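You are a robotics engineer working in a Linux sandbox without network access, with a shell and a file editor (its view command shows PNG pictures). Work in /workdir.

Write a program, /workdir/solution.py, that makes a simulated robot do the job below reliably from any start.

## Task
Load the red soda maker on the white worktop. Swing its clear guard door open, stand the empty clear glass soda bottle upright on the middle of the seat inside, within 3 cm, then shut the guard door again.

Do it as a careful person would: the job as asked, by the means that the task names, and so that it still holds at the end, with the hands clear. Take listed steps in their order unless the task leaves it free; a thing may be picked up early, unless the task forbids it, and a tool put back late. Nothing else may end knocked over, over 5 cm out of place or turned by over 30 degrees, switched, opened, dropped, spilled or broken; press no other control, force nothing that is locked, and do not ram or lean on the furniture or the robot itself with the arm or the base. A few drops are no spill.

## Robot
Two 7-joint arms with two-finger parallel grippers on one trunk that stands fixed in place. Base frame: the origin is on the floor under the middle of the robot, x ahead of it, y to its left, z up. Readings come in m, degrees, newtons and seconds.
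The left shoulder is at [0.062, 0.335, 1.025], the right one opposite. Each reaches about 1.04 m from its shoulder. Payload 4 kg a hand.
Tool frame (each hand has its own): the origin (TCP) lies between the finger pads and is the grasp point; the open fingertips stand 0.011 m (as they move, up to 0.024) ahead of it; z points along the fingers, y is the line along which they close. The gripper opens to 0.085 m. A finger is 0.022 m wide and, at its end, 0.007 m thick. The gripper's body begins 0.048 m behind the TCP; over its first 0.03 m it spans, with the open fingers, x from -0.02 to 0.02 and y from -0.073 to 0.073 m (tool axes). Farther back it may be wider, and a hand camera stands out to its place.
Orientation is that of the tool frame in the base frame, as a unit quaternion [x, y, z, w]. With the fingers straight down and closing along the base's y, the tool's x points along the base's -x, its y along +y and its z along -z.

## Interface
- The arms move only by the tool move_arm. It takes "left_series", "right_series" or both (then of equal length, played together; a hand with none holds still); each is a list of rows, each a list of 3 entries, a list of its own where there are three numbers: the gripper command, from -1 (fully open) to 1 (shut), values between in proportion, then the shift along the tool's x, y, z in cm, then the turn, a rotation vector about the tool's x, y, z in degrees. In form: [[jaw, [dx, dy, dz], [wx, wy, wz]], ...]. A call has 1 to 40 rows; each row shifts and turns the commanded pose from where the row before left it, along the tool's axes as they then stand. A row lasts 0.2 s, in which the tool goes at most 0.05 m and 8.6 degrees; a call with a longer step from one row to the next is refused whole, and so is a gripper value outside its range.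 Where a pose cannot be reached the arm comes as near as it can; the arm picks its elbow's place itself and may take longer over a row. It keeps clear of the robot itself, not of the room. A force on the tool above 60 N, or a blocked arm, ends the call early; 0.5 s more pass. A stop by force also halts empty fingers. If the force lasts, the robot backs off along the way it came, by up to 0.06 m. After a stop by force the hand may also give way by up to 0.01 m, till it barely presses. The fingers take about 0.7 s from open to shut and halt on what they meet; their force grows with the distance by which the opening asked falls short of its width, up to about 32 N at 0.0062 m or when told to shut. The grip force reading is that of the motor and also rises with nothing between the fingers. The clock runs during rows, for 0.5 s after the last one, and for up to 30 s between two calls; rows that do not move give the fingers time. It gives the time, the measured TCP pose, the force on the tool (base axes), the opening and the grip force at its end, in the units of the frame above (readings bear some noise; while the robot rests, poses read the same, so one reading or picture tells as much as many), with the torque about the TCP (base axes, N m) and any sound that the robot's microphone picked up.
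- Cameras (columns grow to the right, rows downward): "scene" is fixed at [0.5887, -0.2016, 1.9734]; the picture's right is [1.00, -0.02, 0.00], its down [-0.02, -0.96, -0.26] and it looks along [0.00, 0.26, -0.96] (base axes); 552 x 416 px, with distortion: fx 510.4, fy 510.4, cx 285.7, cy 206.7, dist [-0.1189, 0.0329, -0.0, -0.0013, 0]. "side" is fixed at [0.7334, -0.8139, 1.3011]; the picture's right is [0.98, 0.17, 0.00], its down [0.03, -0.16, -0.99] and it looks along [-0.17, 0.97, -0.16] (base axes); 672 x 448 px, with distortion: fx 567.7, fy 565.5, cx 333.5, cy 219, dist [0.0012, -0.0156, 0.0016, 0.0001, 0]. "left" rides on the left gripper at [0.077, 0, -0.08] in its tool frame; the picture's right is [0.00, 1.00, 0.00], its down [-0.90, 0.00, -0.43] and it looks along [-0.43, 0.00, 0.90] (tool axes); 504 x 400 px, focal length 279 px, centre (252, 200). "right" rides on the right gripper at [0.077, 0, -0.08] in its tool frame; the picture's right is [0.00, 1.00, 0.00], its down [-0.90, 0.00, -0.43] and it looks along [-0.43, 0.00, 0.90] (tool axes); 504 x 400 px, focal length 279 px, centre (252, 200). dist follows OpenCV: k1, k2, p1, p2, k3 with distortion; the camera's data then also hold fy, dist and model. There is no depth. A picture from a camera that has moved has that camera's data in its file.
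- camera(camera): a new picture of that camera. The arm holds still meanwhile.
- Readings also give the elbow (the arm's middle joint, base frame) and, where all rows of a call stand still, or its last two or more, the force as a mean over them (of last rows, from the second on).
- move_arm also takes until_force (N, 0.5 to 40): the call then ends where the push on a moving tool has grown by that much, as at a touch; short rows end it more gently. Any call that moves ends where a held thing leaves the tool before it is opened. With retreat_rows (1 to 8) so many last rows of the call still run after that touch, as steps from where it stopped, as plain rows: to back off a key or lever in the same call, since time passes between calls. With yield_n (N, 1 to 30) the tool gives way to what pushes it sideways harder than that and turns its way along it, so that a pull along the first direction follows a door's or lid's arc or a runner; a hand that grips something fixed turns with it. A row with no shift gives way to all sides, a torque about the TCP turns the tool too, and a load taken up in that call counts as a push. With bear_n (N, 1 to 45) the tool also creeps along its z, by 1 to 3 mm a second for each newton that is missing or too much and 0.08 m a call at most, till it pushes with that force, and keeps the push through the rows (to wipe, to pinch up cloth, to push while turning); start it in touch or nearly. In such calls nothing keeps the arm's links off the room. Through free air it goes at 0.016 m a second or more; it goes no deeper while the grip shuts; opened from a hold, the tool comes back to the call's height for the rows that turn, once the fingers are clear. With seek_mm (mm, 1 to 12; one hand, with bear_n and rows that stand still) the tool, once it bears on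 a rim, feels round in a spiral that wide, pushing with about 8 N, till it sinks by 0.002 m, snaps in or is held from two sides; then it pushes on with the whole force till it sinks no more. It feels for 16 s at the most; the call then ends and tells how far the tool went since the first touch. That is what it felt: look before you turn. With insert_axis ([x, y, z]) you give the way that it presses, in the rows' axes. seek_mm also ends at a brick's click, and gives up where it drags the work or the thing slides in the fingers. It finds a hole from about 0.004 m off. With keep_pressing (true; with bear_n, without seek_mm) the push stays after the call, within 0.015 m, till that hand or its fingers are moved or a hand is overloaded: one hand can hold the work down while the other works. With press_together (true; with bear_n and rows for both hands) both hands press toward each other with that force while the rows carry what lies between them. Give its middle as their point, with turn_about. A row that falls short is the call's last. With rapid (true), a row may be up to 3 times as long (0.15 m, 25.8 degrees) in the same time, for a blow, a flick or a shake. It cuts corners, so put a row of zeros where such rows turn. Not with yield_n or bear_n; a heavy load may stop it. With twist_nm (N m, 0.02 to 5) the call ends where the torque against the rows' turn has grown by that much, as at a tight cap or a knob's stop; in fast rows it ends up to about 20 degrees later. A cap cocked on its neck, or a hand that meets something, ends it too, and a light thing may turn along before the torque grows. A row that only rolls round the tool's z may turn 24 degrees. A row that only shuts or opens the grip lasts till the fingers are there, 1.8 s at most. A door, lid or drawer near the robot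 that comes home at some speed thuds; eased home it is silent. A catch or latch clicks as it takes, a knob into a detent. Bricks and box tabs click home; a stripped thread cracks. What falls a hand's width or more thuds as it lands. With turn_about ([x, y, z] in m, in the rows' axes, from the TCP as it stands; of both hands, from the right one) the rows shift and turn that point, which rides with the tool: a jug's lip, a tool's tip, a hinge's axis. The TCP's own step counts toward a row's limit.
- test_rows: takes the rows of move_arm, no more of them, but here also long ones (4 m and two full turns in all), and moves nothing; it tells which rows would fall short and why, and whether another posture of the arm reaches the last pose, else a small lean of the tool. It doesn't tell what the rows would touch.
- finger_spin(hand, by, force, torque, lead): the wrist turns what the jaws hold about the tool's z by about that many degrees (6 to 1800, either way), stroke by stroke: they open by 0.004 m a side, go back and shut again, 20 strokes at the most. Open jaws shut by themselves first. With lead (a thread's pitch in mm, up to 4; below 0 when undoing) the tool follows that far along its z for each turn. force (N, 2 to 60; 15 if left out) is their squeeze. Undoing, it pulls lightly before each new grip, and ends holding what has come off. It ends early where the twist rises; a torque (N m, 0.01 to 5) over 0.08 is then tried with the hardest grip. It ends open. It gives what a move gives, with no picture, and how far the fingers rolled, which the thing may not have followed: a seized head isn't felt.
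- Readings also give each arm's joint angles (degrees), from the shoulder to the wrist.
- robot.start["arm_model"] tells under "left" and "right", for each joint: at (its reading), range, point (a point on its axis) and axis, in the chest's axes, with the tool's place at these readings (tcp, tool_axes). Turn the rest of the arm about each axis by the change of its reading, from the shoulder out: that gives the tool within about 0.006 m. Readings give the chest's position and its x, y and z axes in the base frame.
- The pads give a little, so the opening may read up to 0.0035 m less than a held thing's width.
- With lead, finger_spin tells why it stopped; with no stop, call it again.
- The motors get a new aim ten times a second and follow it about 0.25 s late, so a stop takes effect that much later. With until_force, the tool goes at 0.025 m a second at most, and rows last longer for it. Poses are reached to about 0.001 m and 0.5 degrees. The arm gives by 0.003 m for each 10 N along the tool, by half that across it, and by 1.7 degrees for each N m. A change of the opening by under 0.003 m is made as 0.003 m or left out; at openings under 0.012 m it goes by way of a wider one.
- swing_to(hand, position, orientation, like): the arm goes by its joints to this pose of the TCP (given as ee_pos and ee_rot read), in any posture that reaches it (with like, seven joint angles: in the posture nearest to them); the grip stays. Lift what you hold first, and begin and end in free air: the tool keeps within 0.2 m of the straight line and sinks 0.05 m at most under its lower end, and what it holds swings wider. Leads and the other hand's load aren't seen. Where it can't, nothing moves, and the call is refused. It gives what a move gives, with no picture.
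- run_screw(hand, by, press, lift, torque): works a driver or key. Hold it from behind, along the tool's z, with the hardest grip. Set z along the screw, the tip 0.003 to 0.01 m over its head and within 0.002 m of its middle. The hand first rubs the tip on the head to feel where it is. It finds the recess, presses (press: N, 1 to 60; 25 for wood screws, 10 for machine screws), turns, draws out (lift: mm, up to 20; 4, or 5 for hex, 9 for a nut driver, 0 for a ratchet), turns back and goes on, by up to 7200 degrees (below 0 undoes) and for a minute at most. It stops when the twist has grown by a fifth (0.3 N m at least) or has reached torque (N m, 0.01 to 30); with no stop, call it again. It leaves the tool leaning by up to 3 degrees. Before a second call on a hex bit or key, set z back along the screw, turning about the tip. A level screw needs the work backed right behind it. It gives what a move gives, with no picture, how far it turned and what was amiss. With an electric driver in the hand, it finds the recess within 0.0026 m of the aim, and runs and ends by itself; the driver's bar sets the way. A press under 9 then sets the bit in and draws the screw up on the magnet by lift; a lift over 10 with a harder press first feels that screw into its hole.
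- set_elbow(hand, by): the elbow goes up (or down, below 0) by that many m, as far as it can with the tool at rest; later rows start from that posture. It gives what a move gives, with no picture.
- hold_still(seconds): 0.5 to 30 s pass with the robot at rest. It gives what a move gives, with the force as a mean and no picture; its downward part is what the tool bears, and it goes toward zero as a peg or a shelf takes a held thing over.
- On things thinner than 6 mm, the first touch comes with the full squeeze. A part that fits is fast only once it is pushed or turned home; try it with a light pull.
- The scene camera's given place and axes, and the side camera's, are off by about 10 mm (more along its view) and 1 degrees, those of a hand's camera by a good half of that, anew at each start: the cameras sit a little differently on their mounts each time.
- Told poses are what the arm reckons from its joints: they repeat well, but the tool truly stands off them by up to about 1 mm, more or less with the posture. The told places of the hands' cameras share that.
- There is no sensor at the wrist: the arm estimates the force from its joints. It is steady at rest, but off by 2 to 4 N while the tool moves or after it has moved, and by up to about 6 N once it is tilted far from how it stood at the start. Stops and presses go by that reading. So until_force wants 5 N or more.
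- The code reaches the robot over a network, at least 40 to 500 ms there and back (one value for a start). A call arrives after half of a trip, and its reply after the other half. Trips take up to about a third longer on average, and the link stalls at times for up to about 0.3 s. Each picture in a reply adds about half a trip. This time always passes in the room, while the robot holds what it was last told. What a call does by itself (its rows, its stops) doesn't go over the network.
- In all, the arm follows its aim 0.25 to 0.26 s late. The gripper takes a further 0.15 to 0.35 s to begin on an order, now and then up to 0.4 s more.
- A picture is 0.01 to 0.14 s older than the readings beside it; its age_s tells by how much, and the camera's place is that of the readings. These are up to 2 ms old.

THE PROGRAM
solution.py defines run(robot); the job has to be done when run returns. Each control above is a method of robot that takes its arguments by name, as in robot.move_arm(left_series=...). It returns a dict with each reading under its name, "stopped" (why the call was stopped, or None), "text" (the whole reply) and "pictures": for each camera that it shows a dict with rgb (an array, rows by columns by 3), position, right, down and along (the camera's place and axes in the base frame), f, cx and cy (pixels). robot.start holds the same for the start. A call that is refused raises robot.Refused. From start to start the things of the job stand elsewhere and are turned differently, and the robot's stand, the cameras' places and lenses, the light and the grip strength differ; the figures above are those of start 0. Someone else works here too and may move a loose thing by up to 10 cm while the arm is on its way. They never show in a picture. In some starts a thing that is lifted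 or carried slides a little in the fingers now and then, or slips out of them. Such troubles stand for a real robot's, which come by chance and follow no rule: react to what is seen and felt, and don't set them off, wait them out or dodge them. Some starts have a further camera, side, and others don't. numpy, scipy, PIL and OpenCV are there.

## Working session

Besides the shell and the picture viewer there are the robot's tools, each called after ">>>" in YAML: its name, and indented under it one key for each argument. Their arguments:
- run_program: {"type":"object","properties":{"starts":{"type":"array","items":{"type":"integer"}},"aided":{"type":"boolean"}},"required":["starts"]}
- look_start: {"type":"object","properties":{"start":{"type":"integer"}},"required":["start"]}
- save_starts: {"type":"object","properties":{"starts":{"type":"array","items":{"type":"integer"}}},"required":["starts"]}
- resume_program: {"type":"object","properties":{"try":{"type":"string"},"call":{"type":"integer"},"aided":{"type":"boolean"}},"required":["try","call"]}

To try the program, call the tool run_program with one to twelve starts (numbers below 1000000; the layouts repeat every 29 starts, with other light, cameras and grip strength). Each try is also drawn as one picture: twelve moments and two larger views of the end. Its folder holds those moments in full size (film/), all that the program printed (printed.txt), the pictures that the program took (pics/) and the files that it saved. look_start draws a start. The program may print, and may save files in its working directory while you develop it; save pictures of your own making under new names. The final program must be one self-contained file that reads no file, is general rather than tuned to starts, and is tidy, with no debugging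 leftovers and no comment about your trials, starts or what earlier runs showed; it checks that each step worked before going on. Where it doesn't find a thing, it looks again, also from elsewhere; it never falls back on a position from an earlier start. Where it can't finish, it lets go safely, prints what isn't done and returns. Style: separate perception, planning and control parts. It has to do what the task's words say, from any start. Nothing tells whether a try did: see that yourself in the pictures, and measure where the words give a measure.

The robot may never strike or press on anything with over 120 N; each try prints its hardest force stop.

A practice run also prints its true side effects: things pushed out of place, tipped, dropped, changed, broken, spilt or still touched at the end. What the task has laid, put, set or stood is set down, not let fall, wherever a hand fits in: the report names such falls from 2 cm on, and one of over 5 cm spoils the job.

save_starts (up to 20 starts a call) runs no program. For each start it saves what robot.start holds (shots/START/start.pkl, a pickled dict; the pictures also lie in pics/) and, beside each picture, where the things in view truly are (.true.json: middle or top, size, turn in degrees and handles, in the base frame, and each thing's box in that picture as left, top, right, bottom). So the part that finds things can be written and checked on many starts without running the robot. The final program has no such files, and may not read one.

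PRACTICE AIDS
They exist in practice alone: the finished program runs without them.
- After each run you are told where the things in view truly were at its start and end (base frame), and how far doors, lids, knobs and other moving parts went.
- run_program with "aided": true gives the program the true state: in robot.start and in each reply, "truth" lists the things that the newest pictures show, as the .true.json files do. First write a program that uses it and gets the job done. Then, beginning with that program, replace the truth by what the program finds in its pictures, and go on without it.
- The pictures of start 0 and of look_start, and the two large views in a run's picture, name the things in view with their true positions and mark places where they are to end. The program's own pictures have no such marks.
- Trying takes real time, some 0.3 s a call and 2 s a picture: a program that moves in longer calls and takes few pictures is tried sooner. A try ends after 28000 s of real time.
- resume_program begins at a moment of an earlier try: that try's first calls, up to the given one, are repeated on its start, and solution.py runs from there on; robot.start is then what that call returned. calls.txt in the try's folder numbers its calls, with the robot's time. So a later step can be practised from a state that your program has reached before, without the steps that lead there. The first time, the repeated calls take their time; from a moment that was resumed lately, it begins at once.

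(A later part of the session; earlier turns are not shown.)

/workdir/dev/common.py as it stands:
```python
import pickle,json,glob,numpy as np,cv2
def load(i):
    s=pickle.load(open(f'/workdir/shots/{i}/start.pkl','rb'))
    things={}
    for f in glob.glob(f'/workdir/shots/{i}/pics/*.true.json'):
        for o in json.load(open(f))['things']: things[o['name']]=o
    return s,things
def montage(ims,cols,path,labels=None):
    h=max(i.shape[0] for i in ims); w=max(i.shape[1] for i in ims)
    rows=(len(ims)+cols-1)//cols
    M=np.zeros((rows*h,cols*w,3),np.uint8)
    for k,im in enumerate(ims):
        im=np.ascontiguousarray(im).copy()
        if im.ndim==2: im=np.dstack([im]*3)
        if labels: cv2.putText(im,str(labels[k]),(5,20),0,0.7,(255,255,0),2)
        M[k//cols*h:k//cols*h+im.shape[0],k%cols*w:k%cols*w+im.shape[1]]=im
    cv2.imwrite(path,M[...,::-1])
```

View /workdir/view/scene0.png

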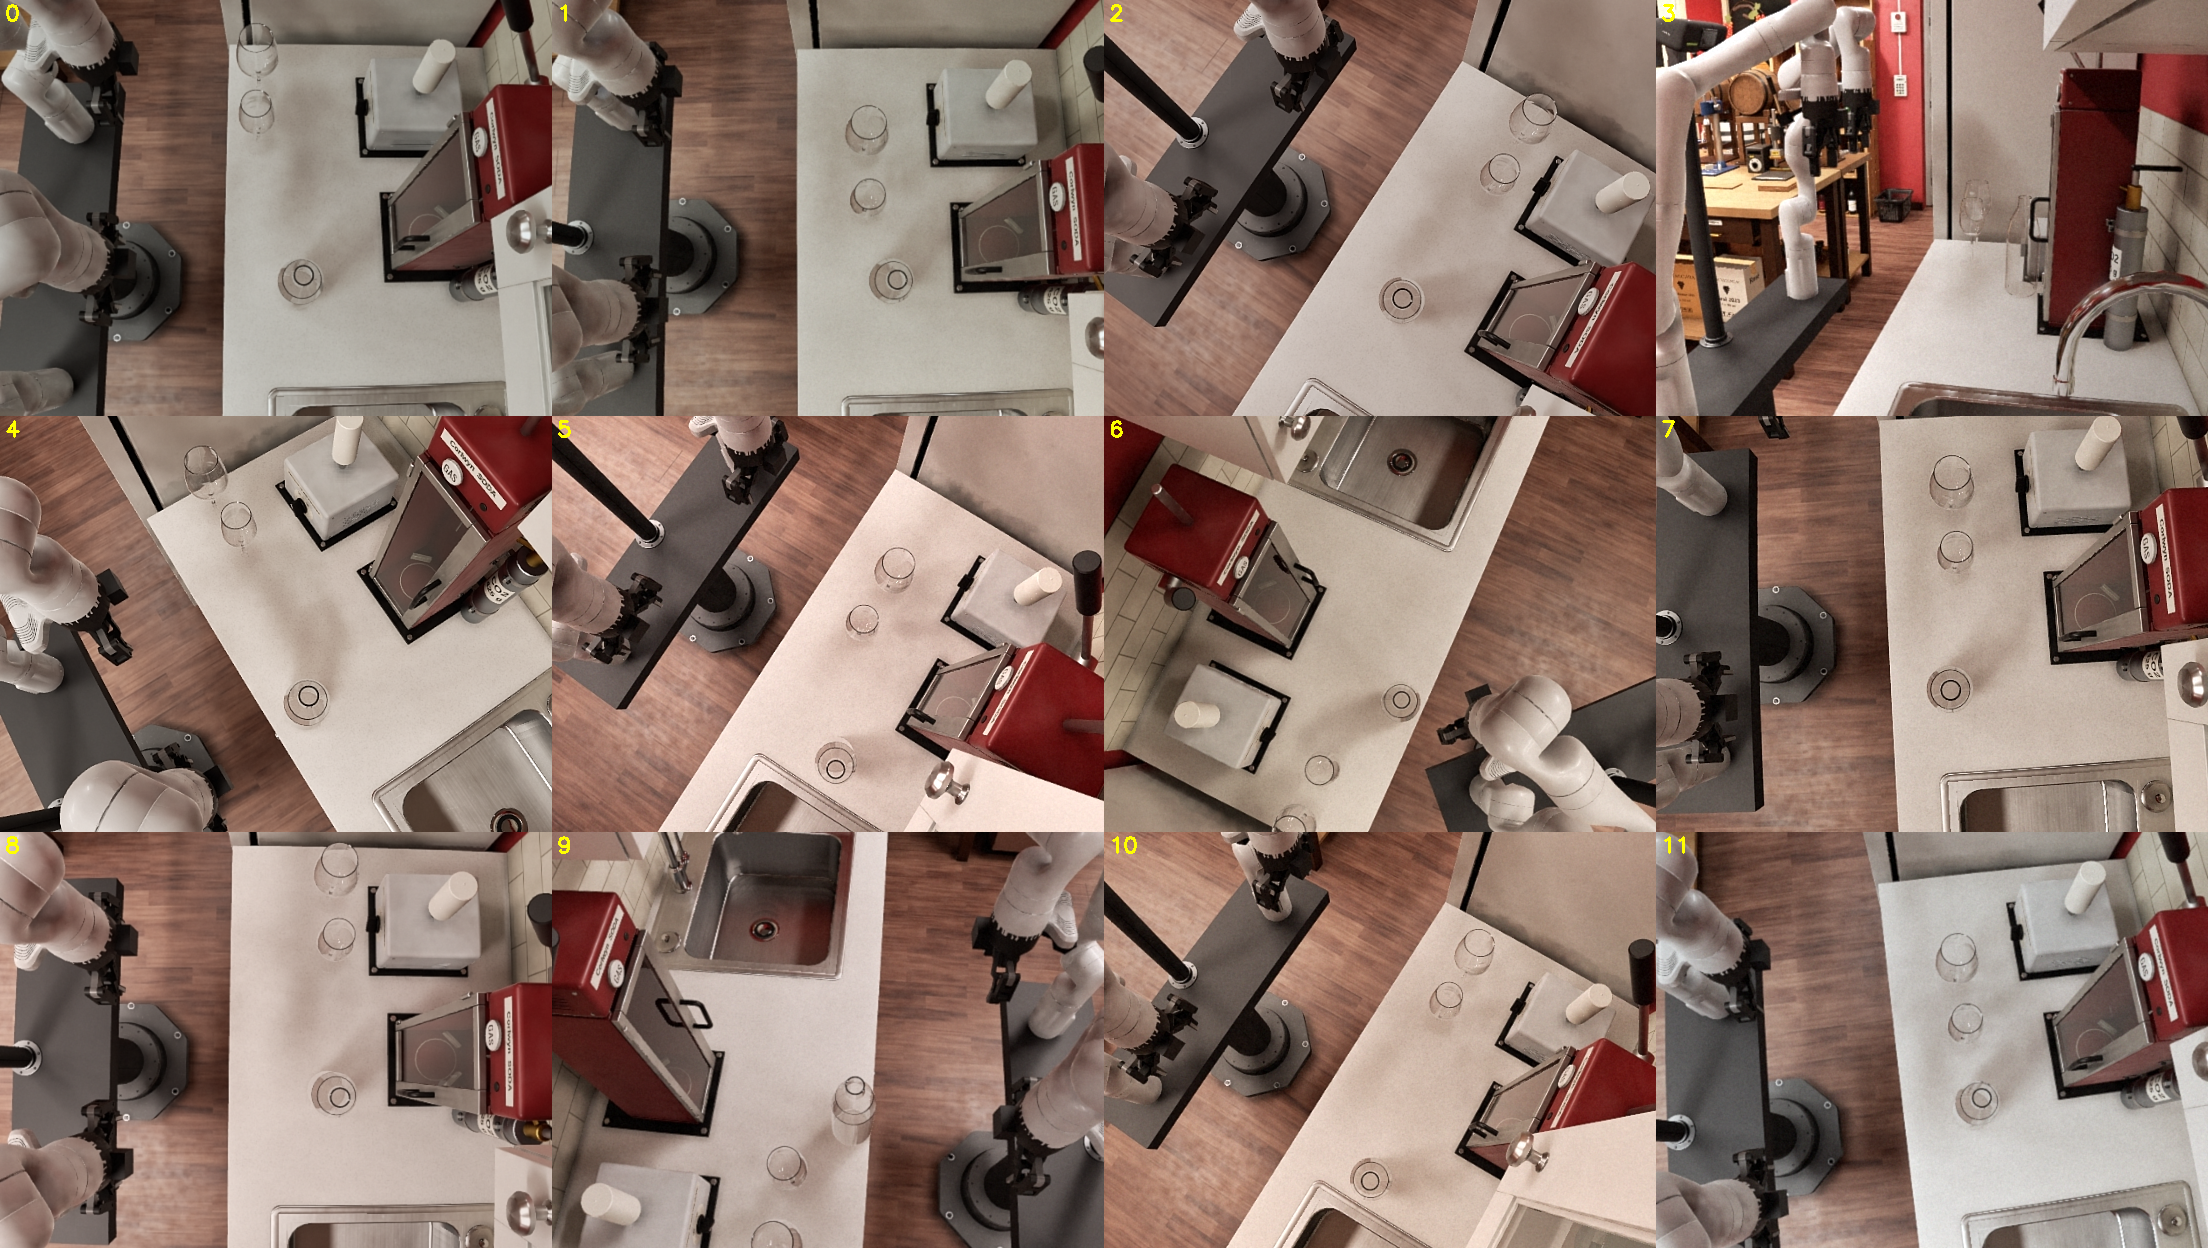

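View /workdir/view/side0.png

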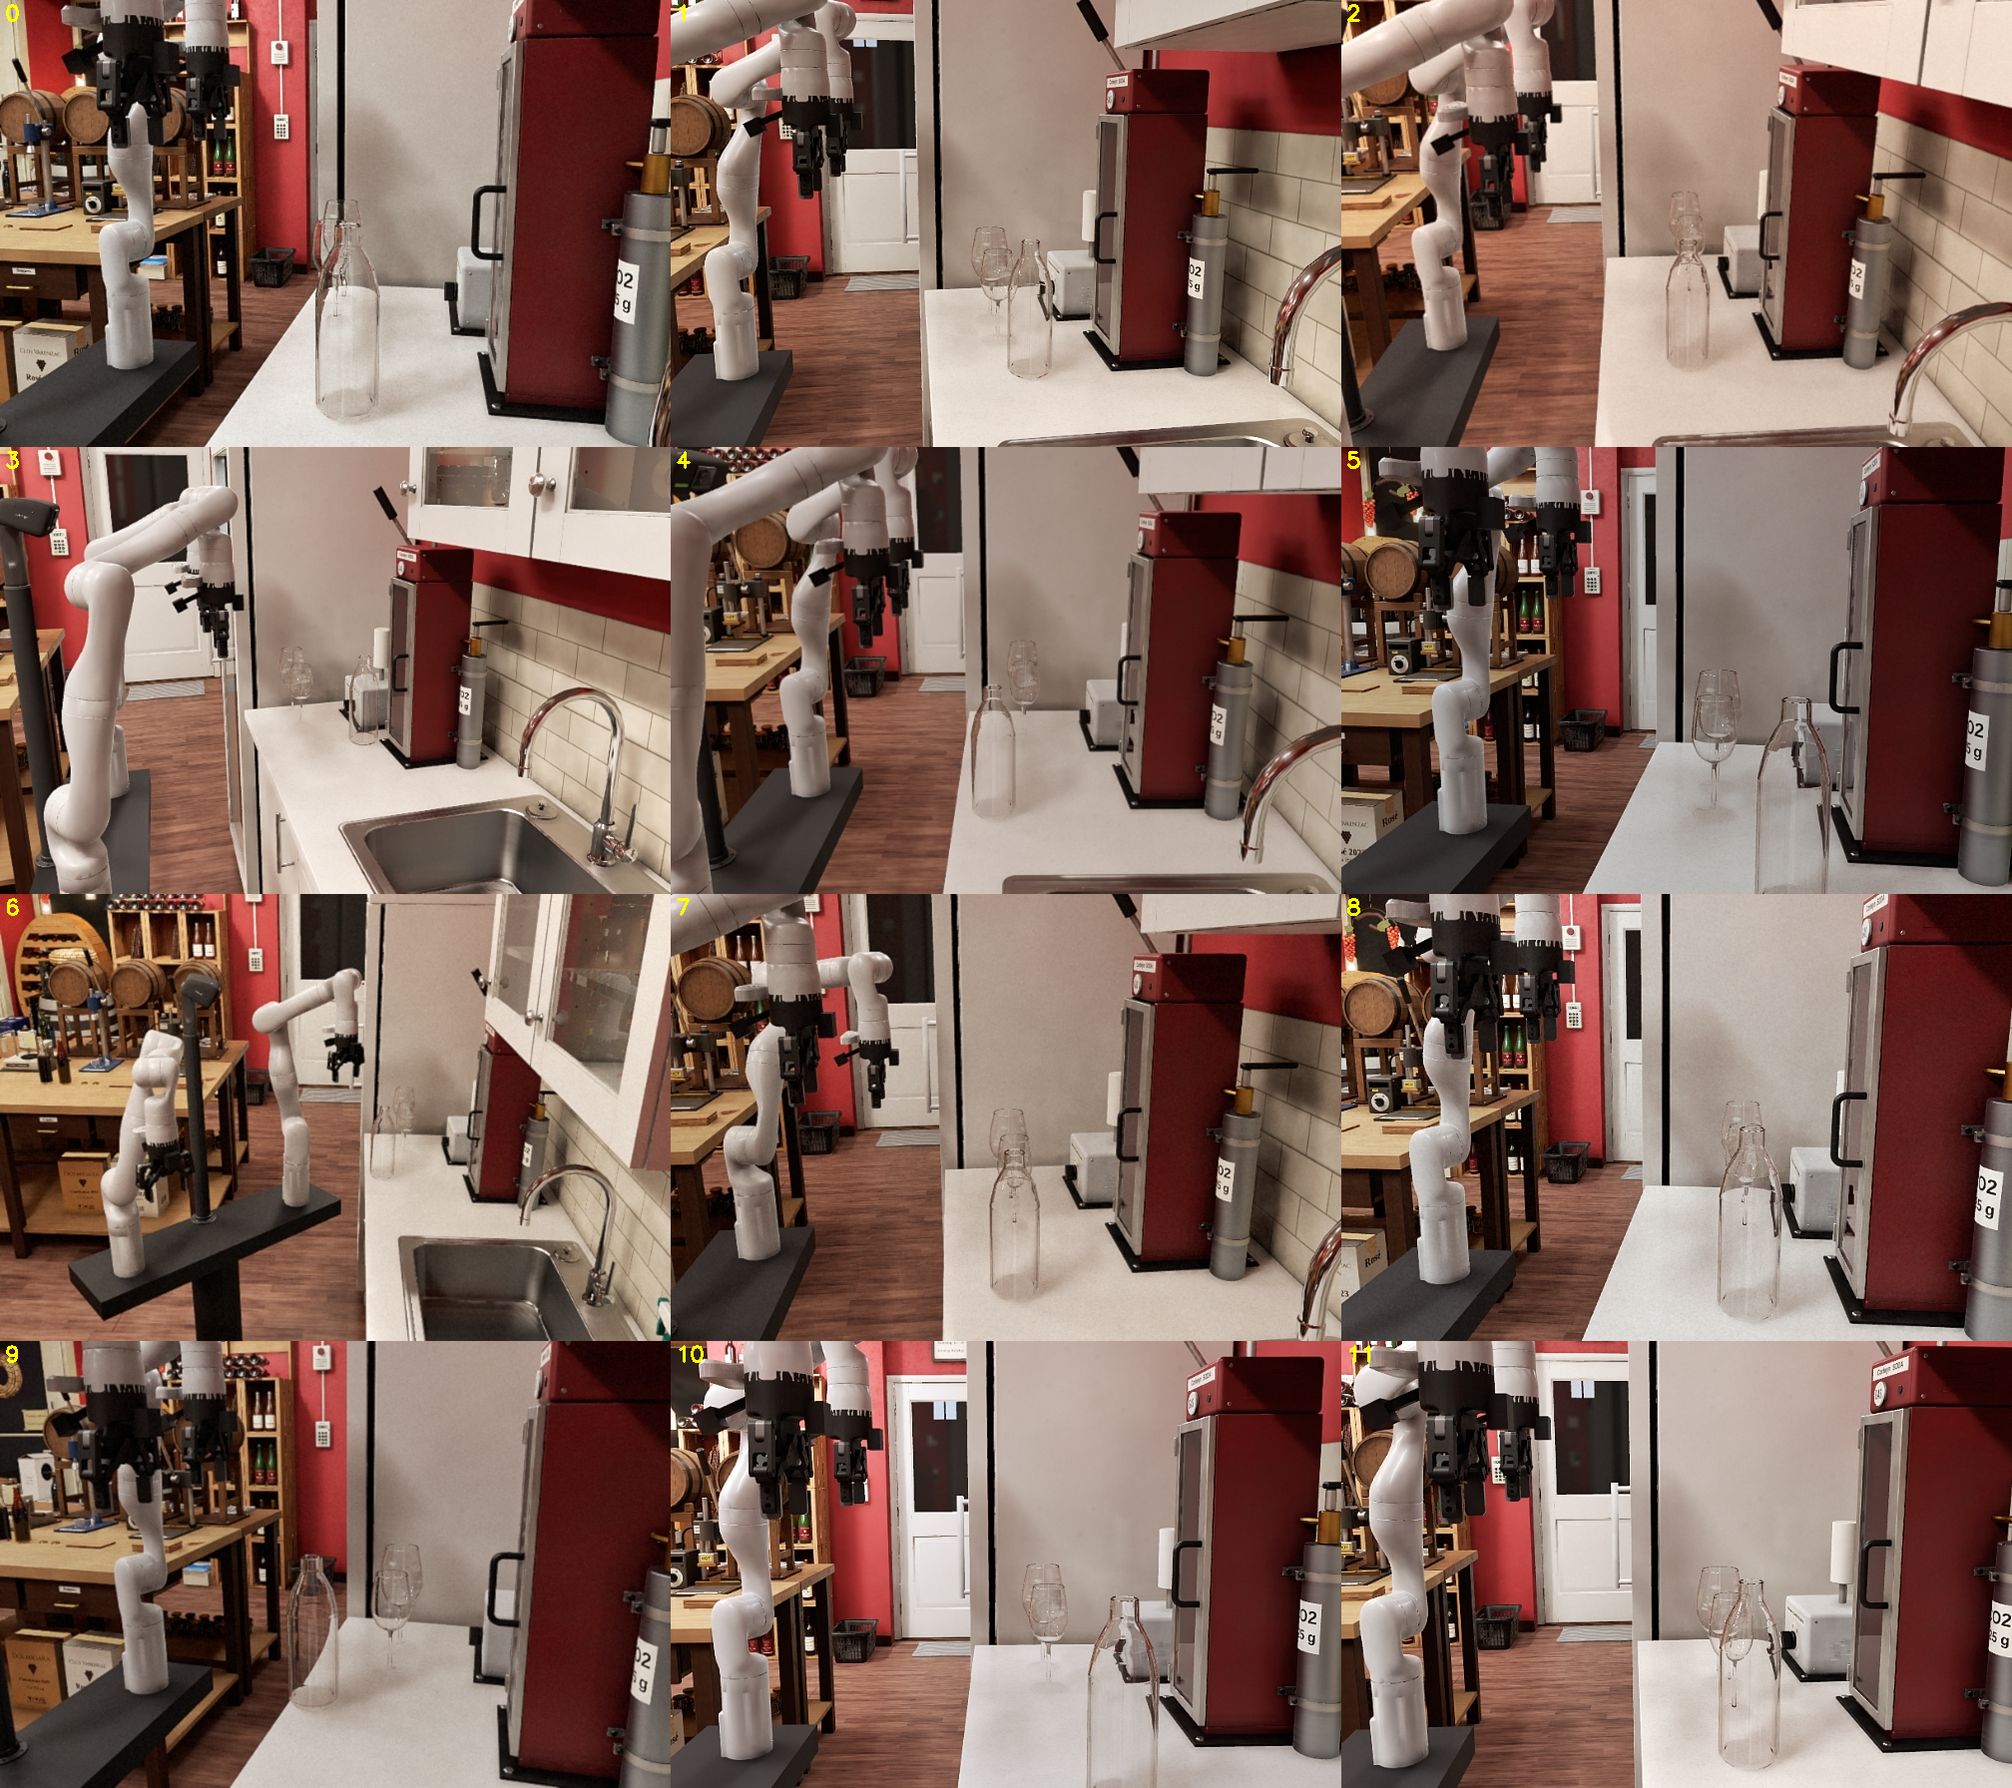

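View /workdir/view/scene1.png

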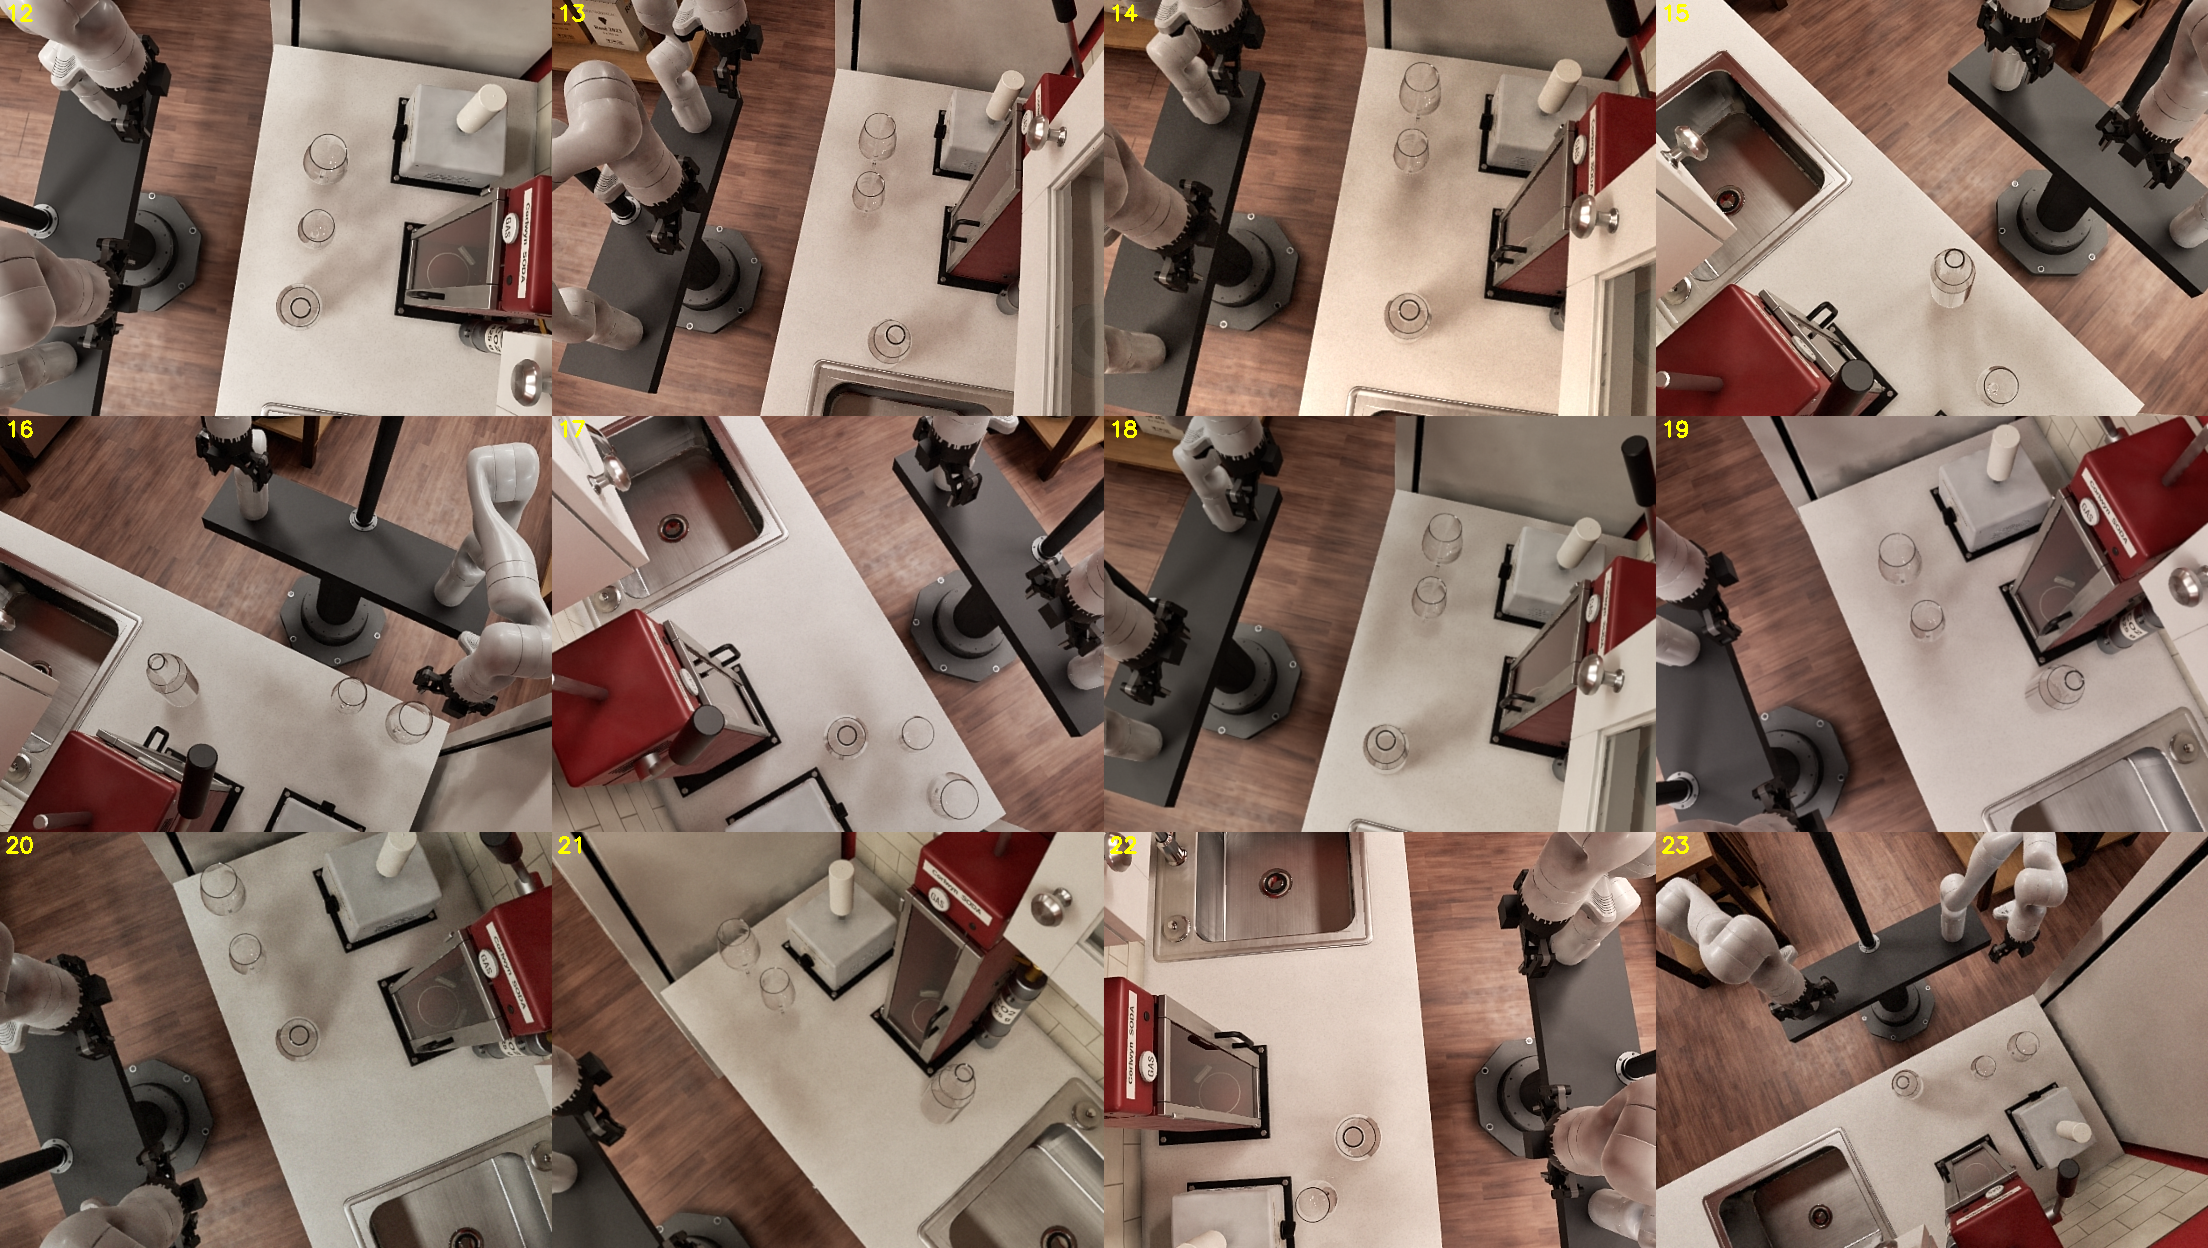

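View /workdir/view/scene2.png

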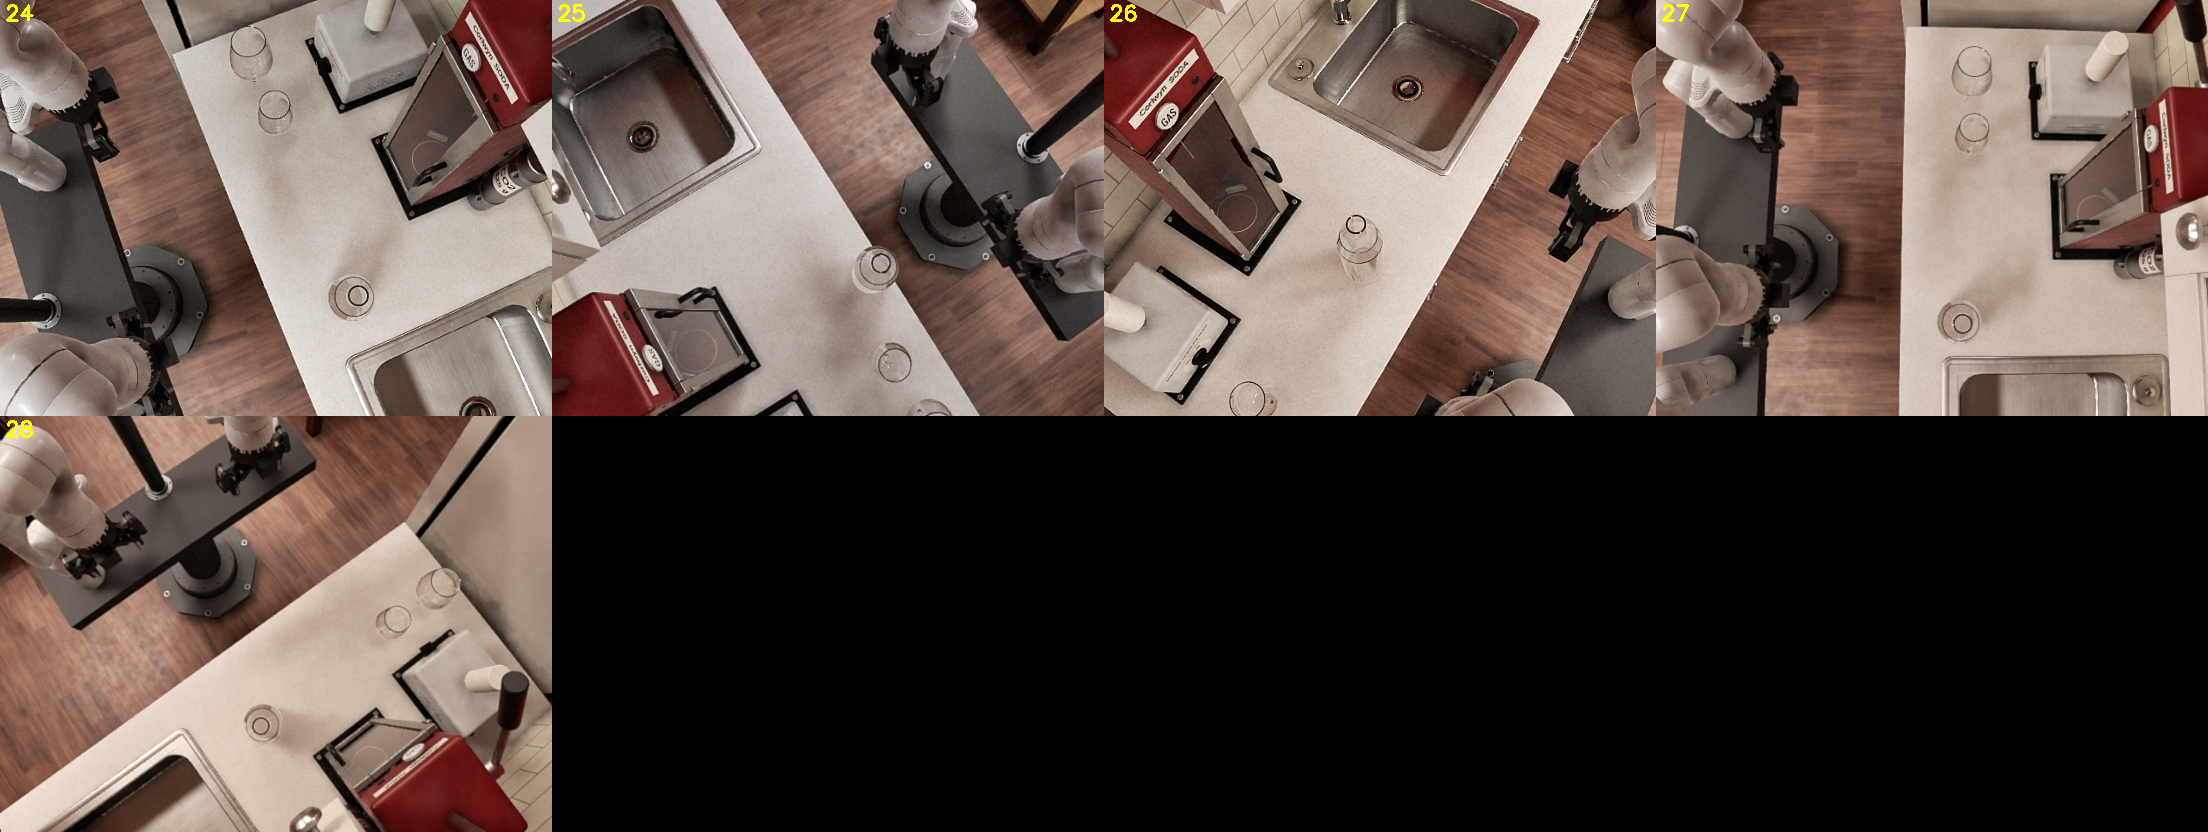

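>>> look_start:
  start: 3

```text
time: 0.0
left_ee_pos: [0.3456, 0.1485, 1.2703]
left_ee_rot: [0.0, 1.0, -0.001, 0.001]
left_wrist_force: [0.0, 0.0, 0.0]
left_ft_torque: [0.0, 0.0, 0.0]
left_finger_gap: 0.0853
left_gripper_force: 0.0
left_joint angles: [26.4, 7.8, -7.5, 56.2, 1.1, 115.9, 146.7]
left_elbow: [0.113, 0.31, 1.4422]
right_ee_pos: [0.3586, -0.1133, 1.2705]
right_ee_rot: [0.0, 1.0, 0.0, 0.001]
right_wrist_force: [0.0, 0.0, 0.0]
right_ft_torque: [0.0, 0.0, 0.0]
right_finger_gap: 0.0853
right_gripper_force: 0.1
right_joint angles: [32.9, 12.3, -4.4, 50.5, 1.1, 117.1, 143.3]
right_elbow: [0.1381, -0.2859, 1.436]
chest position: [-0.0001, -0.0, 1.0249]
chest axes: [[1.0, 0.0, 0.0], [0.0, 1.0, 0.0], [0.0, 0.0, 1.0]]
pictures: runs/003_start3/pics/000_scene.png, runs/003_start3/pics/000_right.png, runs/003_start3/pics/000_left.png, runs/003_start3/pics/000_side.png
```

```bash
cd /workdir
cat > dev/lib0.py <<'E'
import numpy as np, pickle
from scipy.spatial.transform import Rotation as Rot
def ori(yaw,pitch):
    a,p=np.radians([yaw,pitch])
    z=np.array([np.cos(p)*np.cos(a),np.cos(p)*np.sin(a),-np.sin(p)]); x=np.array([np.sin(p)*np.cos(a),np.sin(p)*np.sin(a),np.cos(p)])
    return np.c_[x,np.cross(z,x),z]
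class H:
    def __init__(s,robot,hand):
        s.r=robot; s.h=hand; s.last=robot.start; s.jaw=-1; s.log=[]
    def pose(s):
        return np.array(s.last[s.h+'_ee_pos']),Rot.from_quat(s.last[s.h+'_ee_rot']).as_matrix()
    def rows(s,poses,step=0.03,turn=7):
        p,R=s.pose(); rows=[]
        for q,Q in poses:
            q=np.array(q,float)
            w=Rot.from_matrix(R.T@Q).as_rotvec(); n=max(1,int(np.ceil(max(np.linalg.norm(q-p)/step,np.degrees(np.linalg.norm(w))/turn))))
            d=(q-p)/n
            for i in range(n):
                rows.append([s.jaw,list(100*R.T@d),list(np.degrees(w/n))]); R=R@Rot.from_rotvec(w/n).as_matrix()
            p=q
        return rows
    def go(s,poses,step=0.03,turn=7,**k):
        rows=s.rows(poses,step,turn)
        for i in range(0,len(rows),40):
            s.last=s.r.move_arm(**{s.h+'_series':rows[i:i+40]},**k); s.say()
        return s.last
    def grip(s,j,n=1):
        s.jaw=j; s.last=s.r.move_arm(**{s.h+'_series':[[j,[0,0,0],[0,0,0]]]*n}); s.say()
    def say(s):
        l=s.last;h=s.h
        d=[t['now'] for t in l.get('truth',[]) if 'door' in t['name']] if isinstance(l.get('truth'),list) else l.get('truth')
        print('t',l['time'],l[h+'_ee_pos'],l[h+'_joint angles'],'F',l[h+'_wrist_force'],'T',l[h+'_ft_torque'],'gap',l[h+'_finger_gap'],l[h+'_gripper_force'],'stop',l['stopped'],list(l.get('pictures',{})),d,l.get('sound'))
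    def pic(s,name,cam=None):
        r=s.r.camera(camera=cam or s.h)
        s.log.append((name,cam or s.h,r['pictures'][cam or s.h],{k:v for k,v in s.last.items() if k!='pictures'}))
        pickle.dump(s.log,open('log_'+s.h+'.pkl','wb'))
        return r
E
cat dev/lib0.py > solution.py; cat >> solution.py <<'E'
def run(robot):
    print(robot.start['truth'])
    h=H(robot,'right')
    p,R=h.pose()
    h.go([([0.36,-0.25,1.33],ori(180,90))])
    print(h.last['text']); print([k for k in h.last])
    rows=h.rows([([0.36,-0.25,1.33],ori(-90,90))]); print(robot.test_rows(right_series=rows))
    rows=h.rows([([0.36,-0.25,1.33],ori(90,90))]); print(robot.test_rows(right_series=rows))
    h.go([([0.36,-0.25,1.33],ori(90,90))])
    h.go([([0.36,-0.25,1.33],ori(10,90))])
    h.go([([0.48,-0.2,1.33],ori(20,30))])
    r=h.pic('a'); print(r['text'],list(r))
    h.pic('a','side');h.pic('a','scene')
    h.go([([0.6,-0.02,1.32],ori(0,10))]); h.pic('b');h.pic('b','side')
    h.go([([0.7,-0.02,1.28],ori(0,10))]); h.pic('c');h.pic('c','side')
    h.go([([0.68,-0.25,1.28],ori(50,15))]); h.pic('d')
    h.go([([0.52,-0.2,1.26],ori(40,30))]); h.pic('e')
    h.go([([0.55,-0.18,1.18],ori(40,20))]); h.pic('f');h.pic('f','side');h.pic('f','scene')
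E
```

```text
(no output)
```

>>> run_program:
  starts: [0]
  aided: true

```text
start 0: the program ran to its end; ended at 22 s after 23 calls; force stops 0; side effects: none; picture: runs/004_start0/film.png
truly, at the start (base frame, m): soda maker guard door middle [0.833, -0.007, 1.16], turned to 0.0 degrees (shut 0.0, open 110.0); soda bottle middle [0.63, -0.111, 1.035], turned 89.0 degrees; soda maker cabin top [0.915, 0.0, 0.93], turned -90.0 degrees; spotted white wine glass middle [0.549, 0.22, 1.007], turned 143.0 degrees; spotted red wine glass middle [0.549, 0.35, 1.017], turned 15.0 degrees
truly, at the end (base frame, m): soda maker guard door middle [0.833, -0.007, 1.16], turned to 0.0 degrees (shut 0.0, open 110.0); soda bottle middle [0.63, -0.111, 1.035], turned 89.0 degrees; soda maker cabin top [0.915, 0.0, 0.93], turned -90.0 degrees; spotted white wine glass middle [0.549, 0.22, 1.007], turned 143.0 degrees; spotted red wine glass middle [0.549, 0.35, 1.017], turned 15.0 degrees; soda maker gas key middle [0.836, 0.02, 1.416], slid to -0.0 (shut 0.0, open 0.003)
truly, parts that move: soda maker guard door turns from 0 (shut) to 110 (open) degrees: 0 at the start, 0 to 0 on the way, 0 at the end; soda maker gas key slides from 0 (shut) to 3 (open) mm: -0 at the start, -0 to -0 on the way, -0 at the end; soda maker head slides from 0 (shut) to 179 (open) mm: 0 at the start, 0 to 0 on the way, 0 at the end; soda maker clamp lever turns from 0 (shut) to 85 (open) degrees: 0 at the start, 0 to 0 on the way, 0 at the end; gas cylinder valve turns from 0 (shut) to 90 (open) degrees: 0 at the start, 0 to 0 on the way, 0 at the end; polishing mop turns from 0 (shut) to 360 (open) degrees: 0 at the start, 0 to 0 on the way, 0 at the end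; glass polisher power switch turns from 0 (shut) to 70 (open) degrees: 0 at the start, 0 to 0 on the way, 0 at the end; tap spout turns from 0 (shut) to 60 (open) degrees: 0 at the start, 0 to 0 on the way, 0 at the end
e reaches the last pose from here; it does with the tool turned by [11.0, -11.0, 0.0] degrees about the base axes)', 'right hand would fall short': 'row 2, 4, 6, 8, 10, 12 (row 2: joint 6 at its end (1 is at the shoulder); short by 0.006 m and 3.0 degrees; no clear posture reaches the last pose from here; it does with the tool turned by [11.0, -11.0, 0.0] degrees about the base axes)', 'truth': [{'name': 'soda maker guard door', 'centre': [0.833, -0.007, 1.16], 'handles': [[0.792, -0.06, 1.16]], 'moves': 'turns', 'axis': [0.0, 0.0, -1.0], 'pivot': [0.828, 0.075, 0.932], 'now': 0.0, 'shut_open': [0.0, 110.0]}, {'name': 'soda bottle', 'centre': [0.63, -0.111, 1.035], 'size': [0.084, 0.084, 0.25], 'yaw': 89.0, 'tilt': 0, 'foot_top_z': [0.91, 1.16]}, {'name': 'soda maker cabin', 'top': [0.915, 0.0, 0.93], 'size': [0.1, 0.1], 'yaw': -90.0}, {'name': 'spotted white wine glass', 'centre': [0.549, 0.22, 1.007], 'size': [0.074, 0.07, 0.195], 'yaw': 143.0, 'tilt': 0, 'foot_top_z': [0.91, 1.105]}, {'name': 'spotted red wine glass', 'centre': [0.549, 0.35, 1.017], 'size': [0.088, 0.084, 0.215], 'yaw': 15.0, 'tilt': 0, 'foot_top_z': [0.91, 1.125]}], 'pictures': {}}
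t 2.5 [0.3566, -0.151, 1.2802] [30.1, 8.9, -1.2, 52.8, 0.3, 117.4, 138.3] F [1.6, 0.7, -1.2] T [-0.18, 0.26, -0.02] gap 0.085 0.1 stop None [] [0.0] None
t 3.7 [0.3568, -0.1619, 1.2833] [30.0, 8.2, 0.8, 53.0, -0.1, 117.8, 123.1] F [2.1, 0.6, -1.2] T [-0.1, 0.02, 0.01] gap 0.085 0.1 stop None [] [0.0] None
t 8.3 [0.4794, -0.2005, 1.3306] [-5.0, -19.2, -9.4, 97.3, -22.5, 44.1, 21.7] F [1.5, -2.3, -0.9] T [0.06, -0.08, 0.24] gap 0.085 0.1 stop None [] [0.0] None
taken ['stopped', 'text', 'taken', 'truth', 'pictures']
t 11.8 [0.6003, -0.0201, 1.3199] [-76.1, -35.8, -86.5, 89.3, 6.5, 16.9, -42.8] F [1.4, -5.2, -0.2] T [-0.04, -0.15, 0.76] gap 0.085 0.1 stop None [] [0.0] None
t 13.5 [0.7002, -0.0203, 1.2798] [-97.9, -38.9, -102.7, 82.6, 2.6, 10.2, -41.1] F [0.6, -4.7, -0.7] T [-0.06, -0.26, 0.52] gap 0.085 0.1 stop None [] [0.0] None
t 17.6 [0.6796, -0.2502, 1.2795] [-175.5, -24.2, -138.7, 79.7, 88.7, -84.7, -83.2] F [1.9, 0.5, -0.7] T [0.13, -0.05, -0.08] gap 0.085 0.1 stop None [] [0.0] None
t 19.8 [0.5207, -0.1993, 1.2605] [-138.1, 9.3, -133.9, 101.4, 133.2, -47.8, -112.7] F [1.6, -1.8, 0.3] T [0.21, 0.09, 0.23] gap 0.085 0.1 stop None [] [0.0] None
t 21.6 [0.5502, -0.1802, 1.1793] [-124.5, -3.2, -110.1, 119.4, 88.6, -51.4, -66.4] F [-0.3, -1.1, 0.6] T [-0.05, 0.05, 0.34] gap 0.085 0.1 stop None [] [0.0] None
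```

```bash
cd /workdir; ls runs/004_start0 runs/004_start0/pics; cut -c1-420 runs/004_start0/printed.txt | head -32; cat runs/004_start0/calls.txt | cut -c1-150; cd dev; python3 -c "
from common import *
L=pickle.load(open('../runs/004_start0/log_right.pkl','rb'))
ims=[cv2.resize(p['rgb'],None,fx=1.3,fy=1.3,interpolation=cv2.INTER_CUBIC) for n,c,p,l in L if c=='right']
montage(ims,3,'../view/a.png')
montage([p['rgb'] for n,c,p,l in L if c!='right'],3,'../view/b.png')
"
```

```text
runs/004_start0:
calls.txt
film
film.png
log_right.pkl
pics
printed.txt
solution.py

runs/004_start0/pics:
000_left.json
000_left.png
000_right.json
000_right.png
000_scene.json
000_scene.png
000_side.json
000_side.png
008_right.json
008_right.png
009_side.json
009_side.png
010_scene.json
010_scene.png
012_right.json
012_right.png
013_side.json
013_side.png
015_right.json
015_right.png
016_side.json
016_side.png
019_right.json
019_right.png
021_right.json
021_right.png
023_right.json
023_right.png
024_side.json
024_side.png
025_scene.json
025_scene.png
[{'name': 'soda maker guard door', 'centre': [0.833, -0.007, 1.16], 'handles': [[0.792, -0.06, 1.16]], 'moves': 'turns', 'axis': [0.0, 0.0, -1.0], 'pivot': [0.828, 0.075, 0.932], 'now': 0.0, 'shut_open': [0.0, 110.0]}, {'name': 'soda bottle', 'centre': [0.63, -0.111, 1.035], 'size': [0.084, 0.084, 0.25], 'yaw': 89.0, 'tilt': 0, 'foot_top_z': [0.91, 1.16]}, {'name': 'soda maker cabin', 'top': [0.915, 0.0, 0.93], 'size
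t 1.3 [0.3568, -0.138, 1.2765] [30.8, 10.4, -2.7, 51.8, 0.5, 117.8, 146.8] F [0.8, -0.7, 0.3] T [0.08, 0.04, -0.06] gap 0.085 0.1 stop None [] [0.0] None
time: 1.3
left_ee_pos: [0.3401, 0.16, 1.2701]
left_ee_rot: [0.0, 1.0, 0.0, 0.0]
left_wrist_force: [0.6, 0.6, 0.3]
left_ft_torque: [-0.09, 0.07, -0.04]
left_finger_gap: 0.085
left_gripper_force: 0.1
left_joint angles: [24.1, 6.4, -8.5, 58.0, 1.0, 115.7, 147.9]
left_elbow: [0.104, 0.3159, 1.4429]
right_ee_pos: [0.3568, -0.138, 1.2765]
right_ee_rot: [0.0, 1.0, 0.001, 0.001]
right_wrist_force: [0.8, -0.7, 0.3]
right_ft_torque: [0.08, 0.04, -0.06]
right_finger_gap: 0.085
right_gripper_force: 0.1
right_joint angles: [30.8, 10.4, -2.7, 51.8, 0.5, 117.8, 146.8]
right_elbow: [0.127, -0.2958, 1.439]
right hand out of reach, approached as far as the arm can: row 1 (row 1: joint 6 at its end (1 is at the shoulder); short by 0.01 m and 0.0 degrees)
right joints allow a turn about the tool's z of: [320.0, -30.0]
chest position: [-0.0001, 0.0001, 1.025]
chest axes: [[1.0, 0.0, 0.0], [0.0, 1.0, 0.0], [0.0, 0.0, 1.0]]
['stopped', 'text', 'time', 'left_ee_pos', 'left_ee_rot', 'left_wrist_force', 'left_ft_torque', 'left_finger_gap', 'left_gripper_force', 'left_joint angles', 'left_elbow', 'right_ee_pos', 'right_ee_rot', 'right_wrist_force', 'right_ft_torque', 'right_finger_gap', 'right_gripper_force', 'right_joint angles', 'right_elbow', 'right hand out of reach, approached as far as the arm can', "right joints allow a turn about th
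{'stopped': None, 'text': 'right hand would fall short: row 2, 4, 6, 7, 8, 9, 10, 11, 12, 13 (row 2: joint 6 at its end (1 is at the shoulder); short by 0.006 m and 3.0 degrees; no clear posture reaches the last pose from here; it does with the tool turned by [0.0, -15.0, 0.0] degrees about the base axes)', 'right hand would fall short': 'row 2, 4, 6, 7, 8, 9, 10, 11, 12, 13 (row 2: joint 6 at its end (1 is at the sh
{'stopped': None, 'text': 'right hand would fall short: row 2, 4, 6, 8, 10, 12 (row 2: joint 6 at its end (1 is at the shoulder); short by 0.006 m and 3.0 degrees; no clear posture reaches the last pose from here; it does with the tool turned by [11.0, -11.0, 0.0] degrees about the base axes)', 'right hand would fall short': 'row 2, 4, 6, 8, 10, 12 (row 2: joint 6 at its end (1 is at the shoulder); short by 0.006 m a
t 2.5 [0.3566, -0.151, 1.2802] [30.1, 8.9, -1.2, 52.8, 0.3, 117.4, 138.3] F [1.6, 0.7, -1.2] T [-0.18, 0.26, -0.02] gap 0.085 0.1 stop None [] [0.0] None
t 3.7 [0.3568, -0.1619, 1.2833] [30.0, 8.2, 0.8, 53.0, -0.1, 117.8, 123.1] F [2.1, 0.6, -1.2] T [-0.1, 0.02, 0.01] gap 0.085 0.1 stop None [] [0.0] None
t 8.3 [0.4794, -0.2005, 1.3306] [-5.0, -19.2, -9.4, 97.3, -22.5, 44.1, 21.7] F [1.5, -2.3, -0.9] T [0.06, -0.08, 0.24] gap 0.085 0.1 stop None [] [0.0] None
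taken ['stopped', 'text', 'taken', 'truth', 'pictures']
t 11.8 [0.6003, -0.0201, 1.3199] [-76.1, -35.8, -86.5, 89.3, 6.5, 16.9, -42.8] F [1.4, -5.2, -0.2] T [-0.04, -0.15, 0.76] gap 0.085 0.1 stop None [] [0.0] None
t 13.5 [0.7002, -0.0203, 1.2798] [-97.9, -38.9, -102.7, 82.6, 2.6, 10.2, -41.1] F [0.6, -4.7, -0.7] T [-0.06, -0.26, 0.52] gap 0.085 0.1 stop None [] [0.0] None
1 1.3 s move_arm
2 1.4 s test_rows
3 1.5 s test_rows
4 2.5 s move_arm
5 3.7 s move_arm
6 8.3 s move_arm
7 8.4 s camera
8 8.6 s camera
9 8.8 s camera
10 11.8 s move_arm
11 11.8 s camera
12 12.0 s camera
13 13.5 s move_arm
14 13.6 s camera
15 13.7 s camera
16 17.6 s move_arm
17 17.7 s camera
18 19.8 s move_arm
19 19.9 s camera
20 21.6 s move_arm
21 21.7 s camera
22 21.9 s camera
23 22.1 s camera
```

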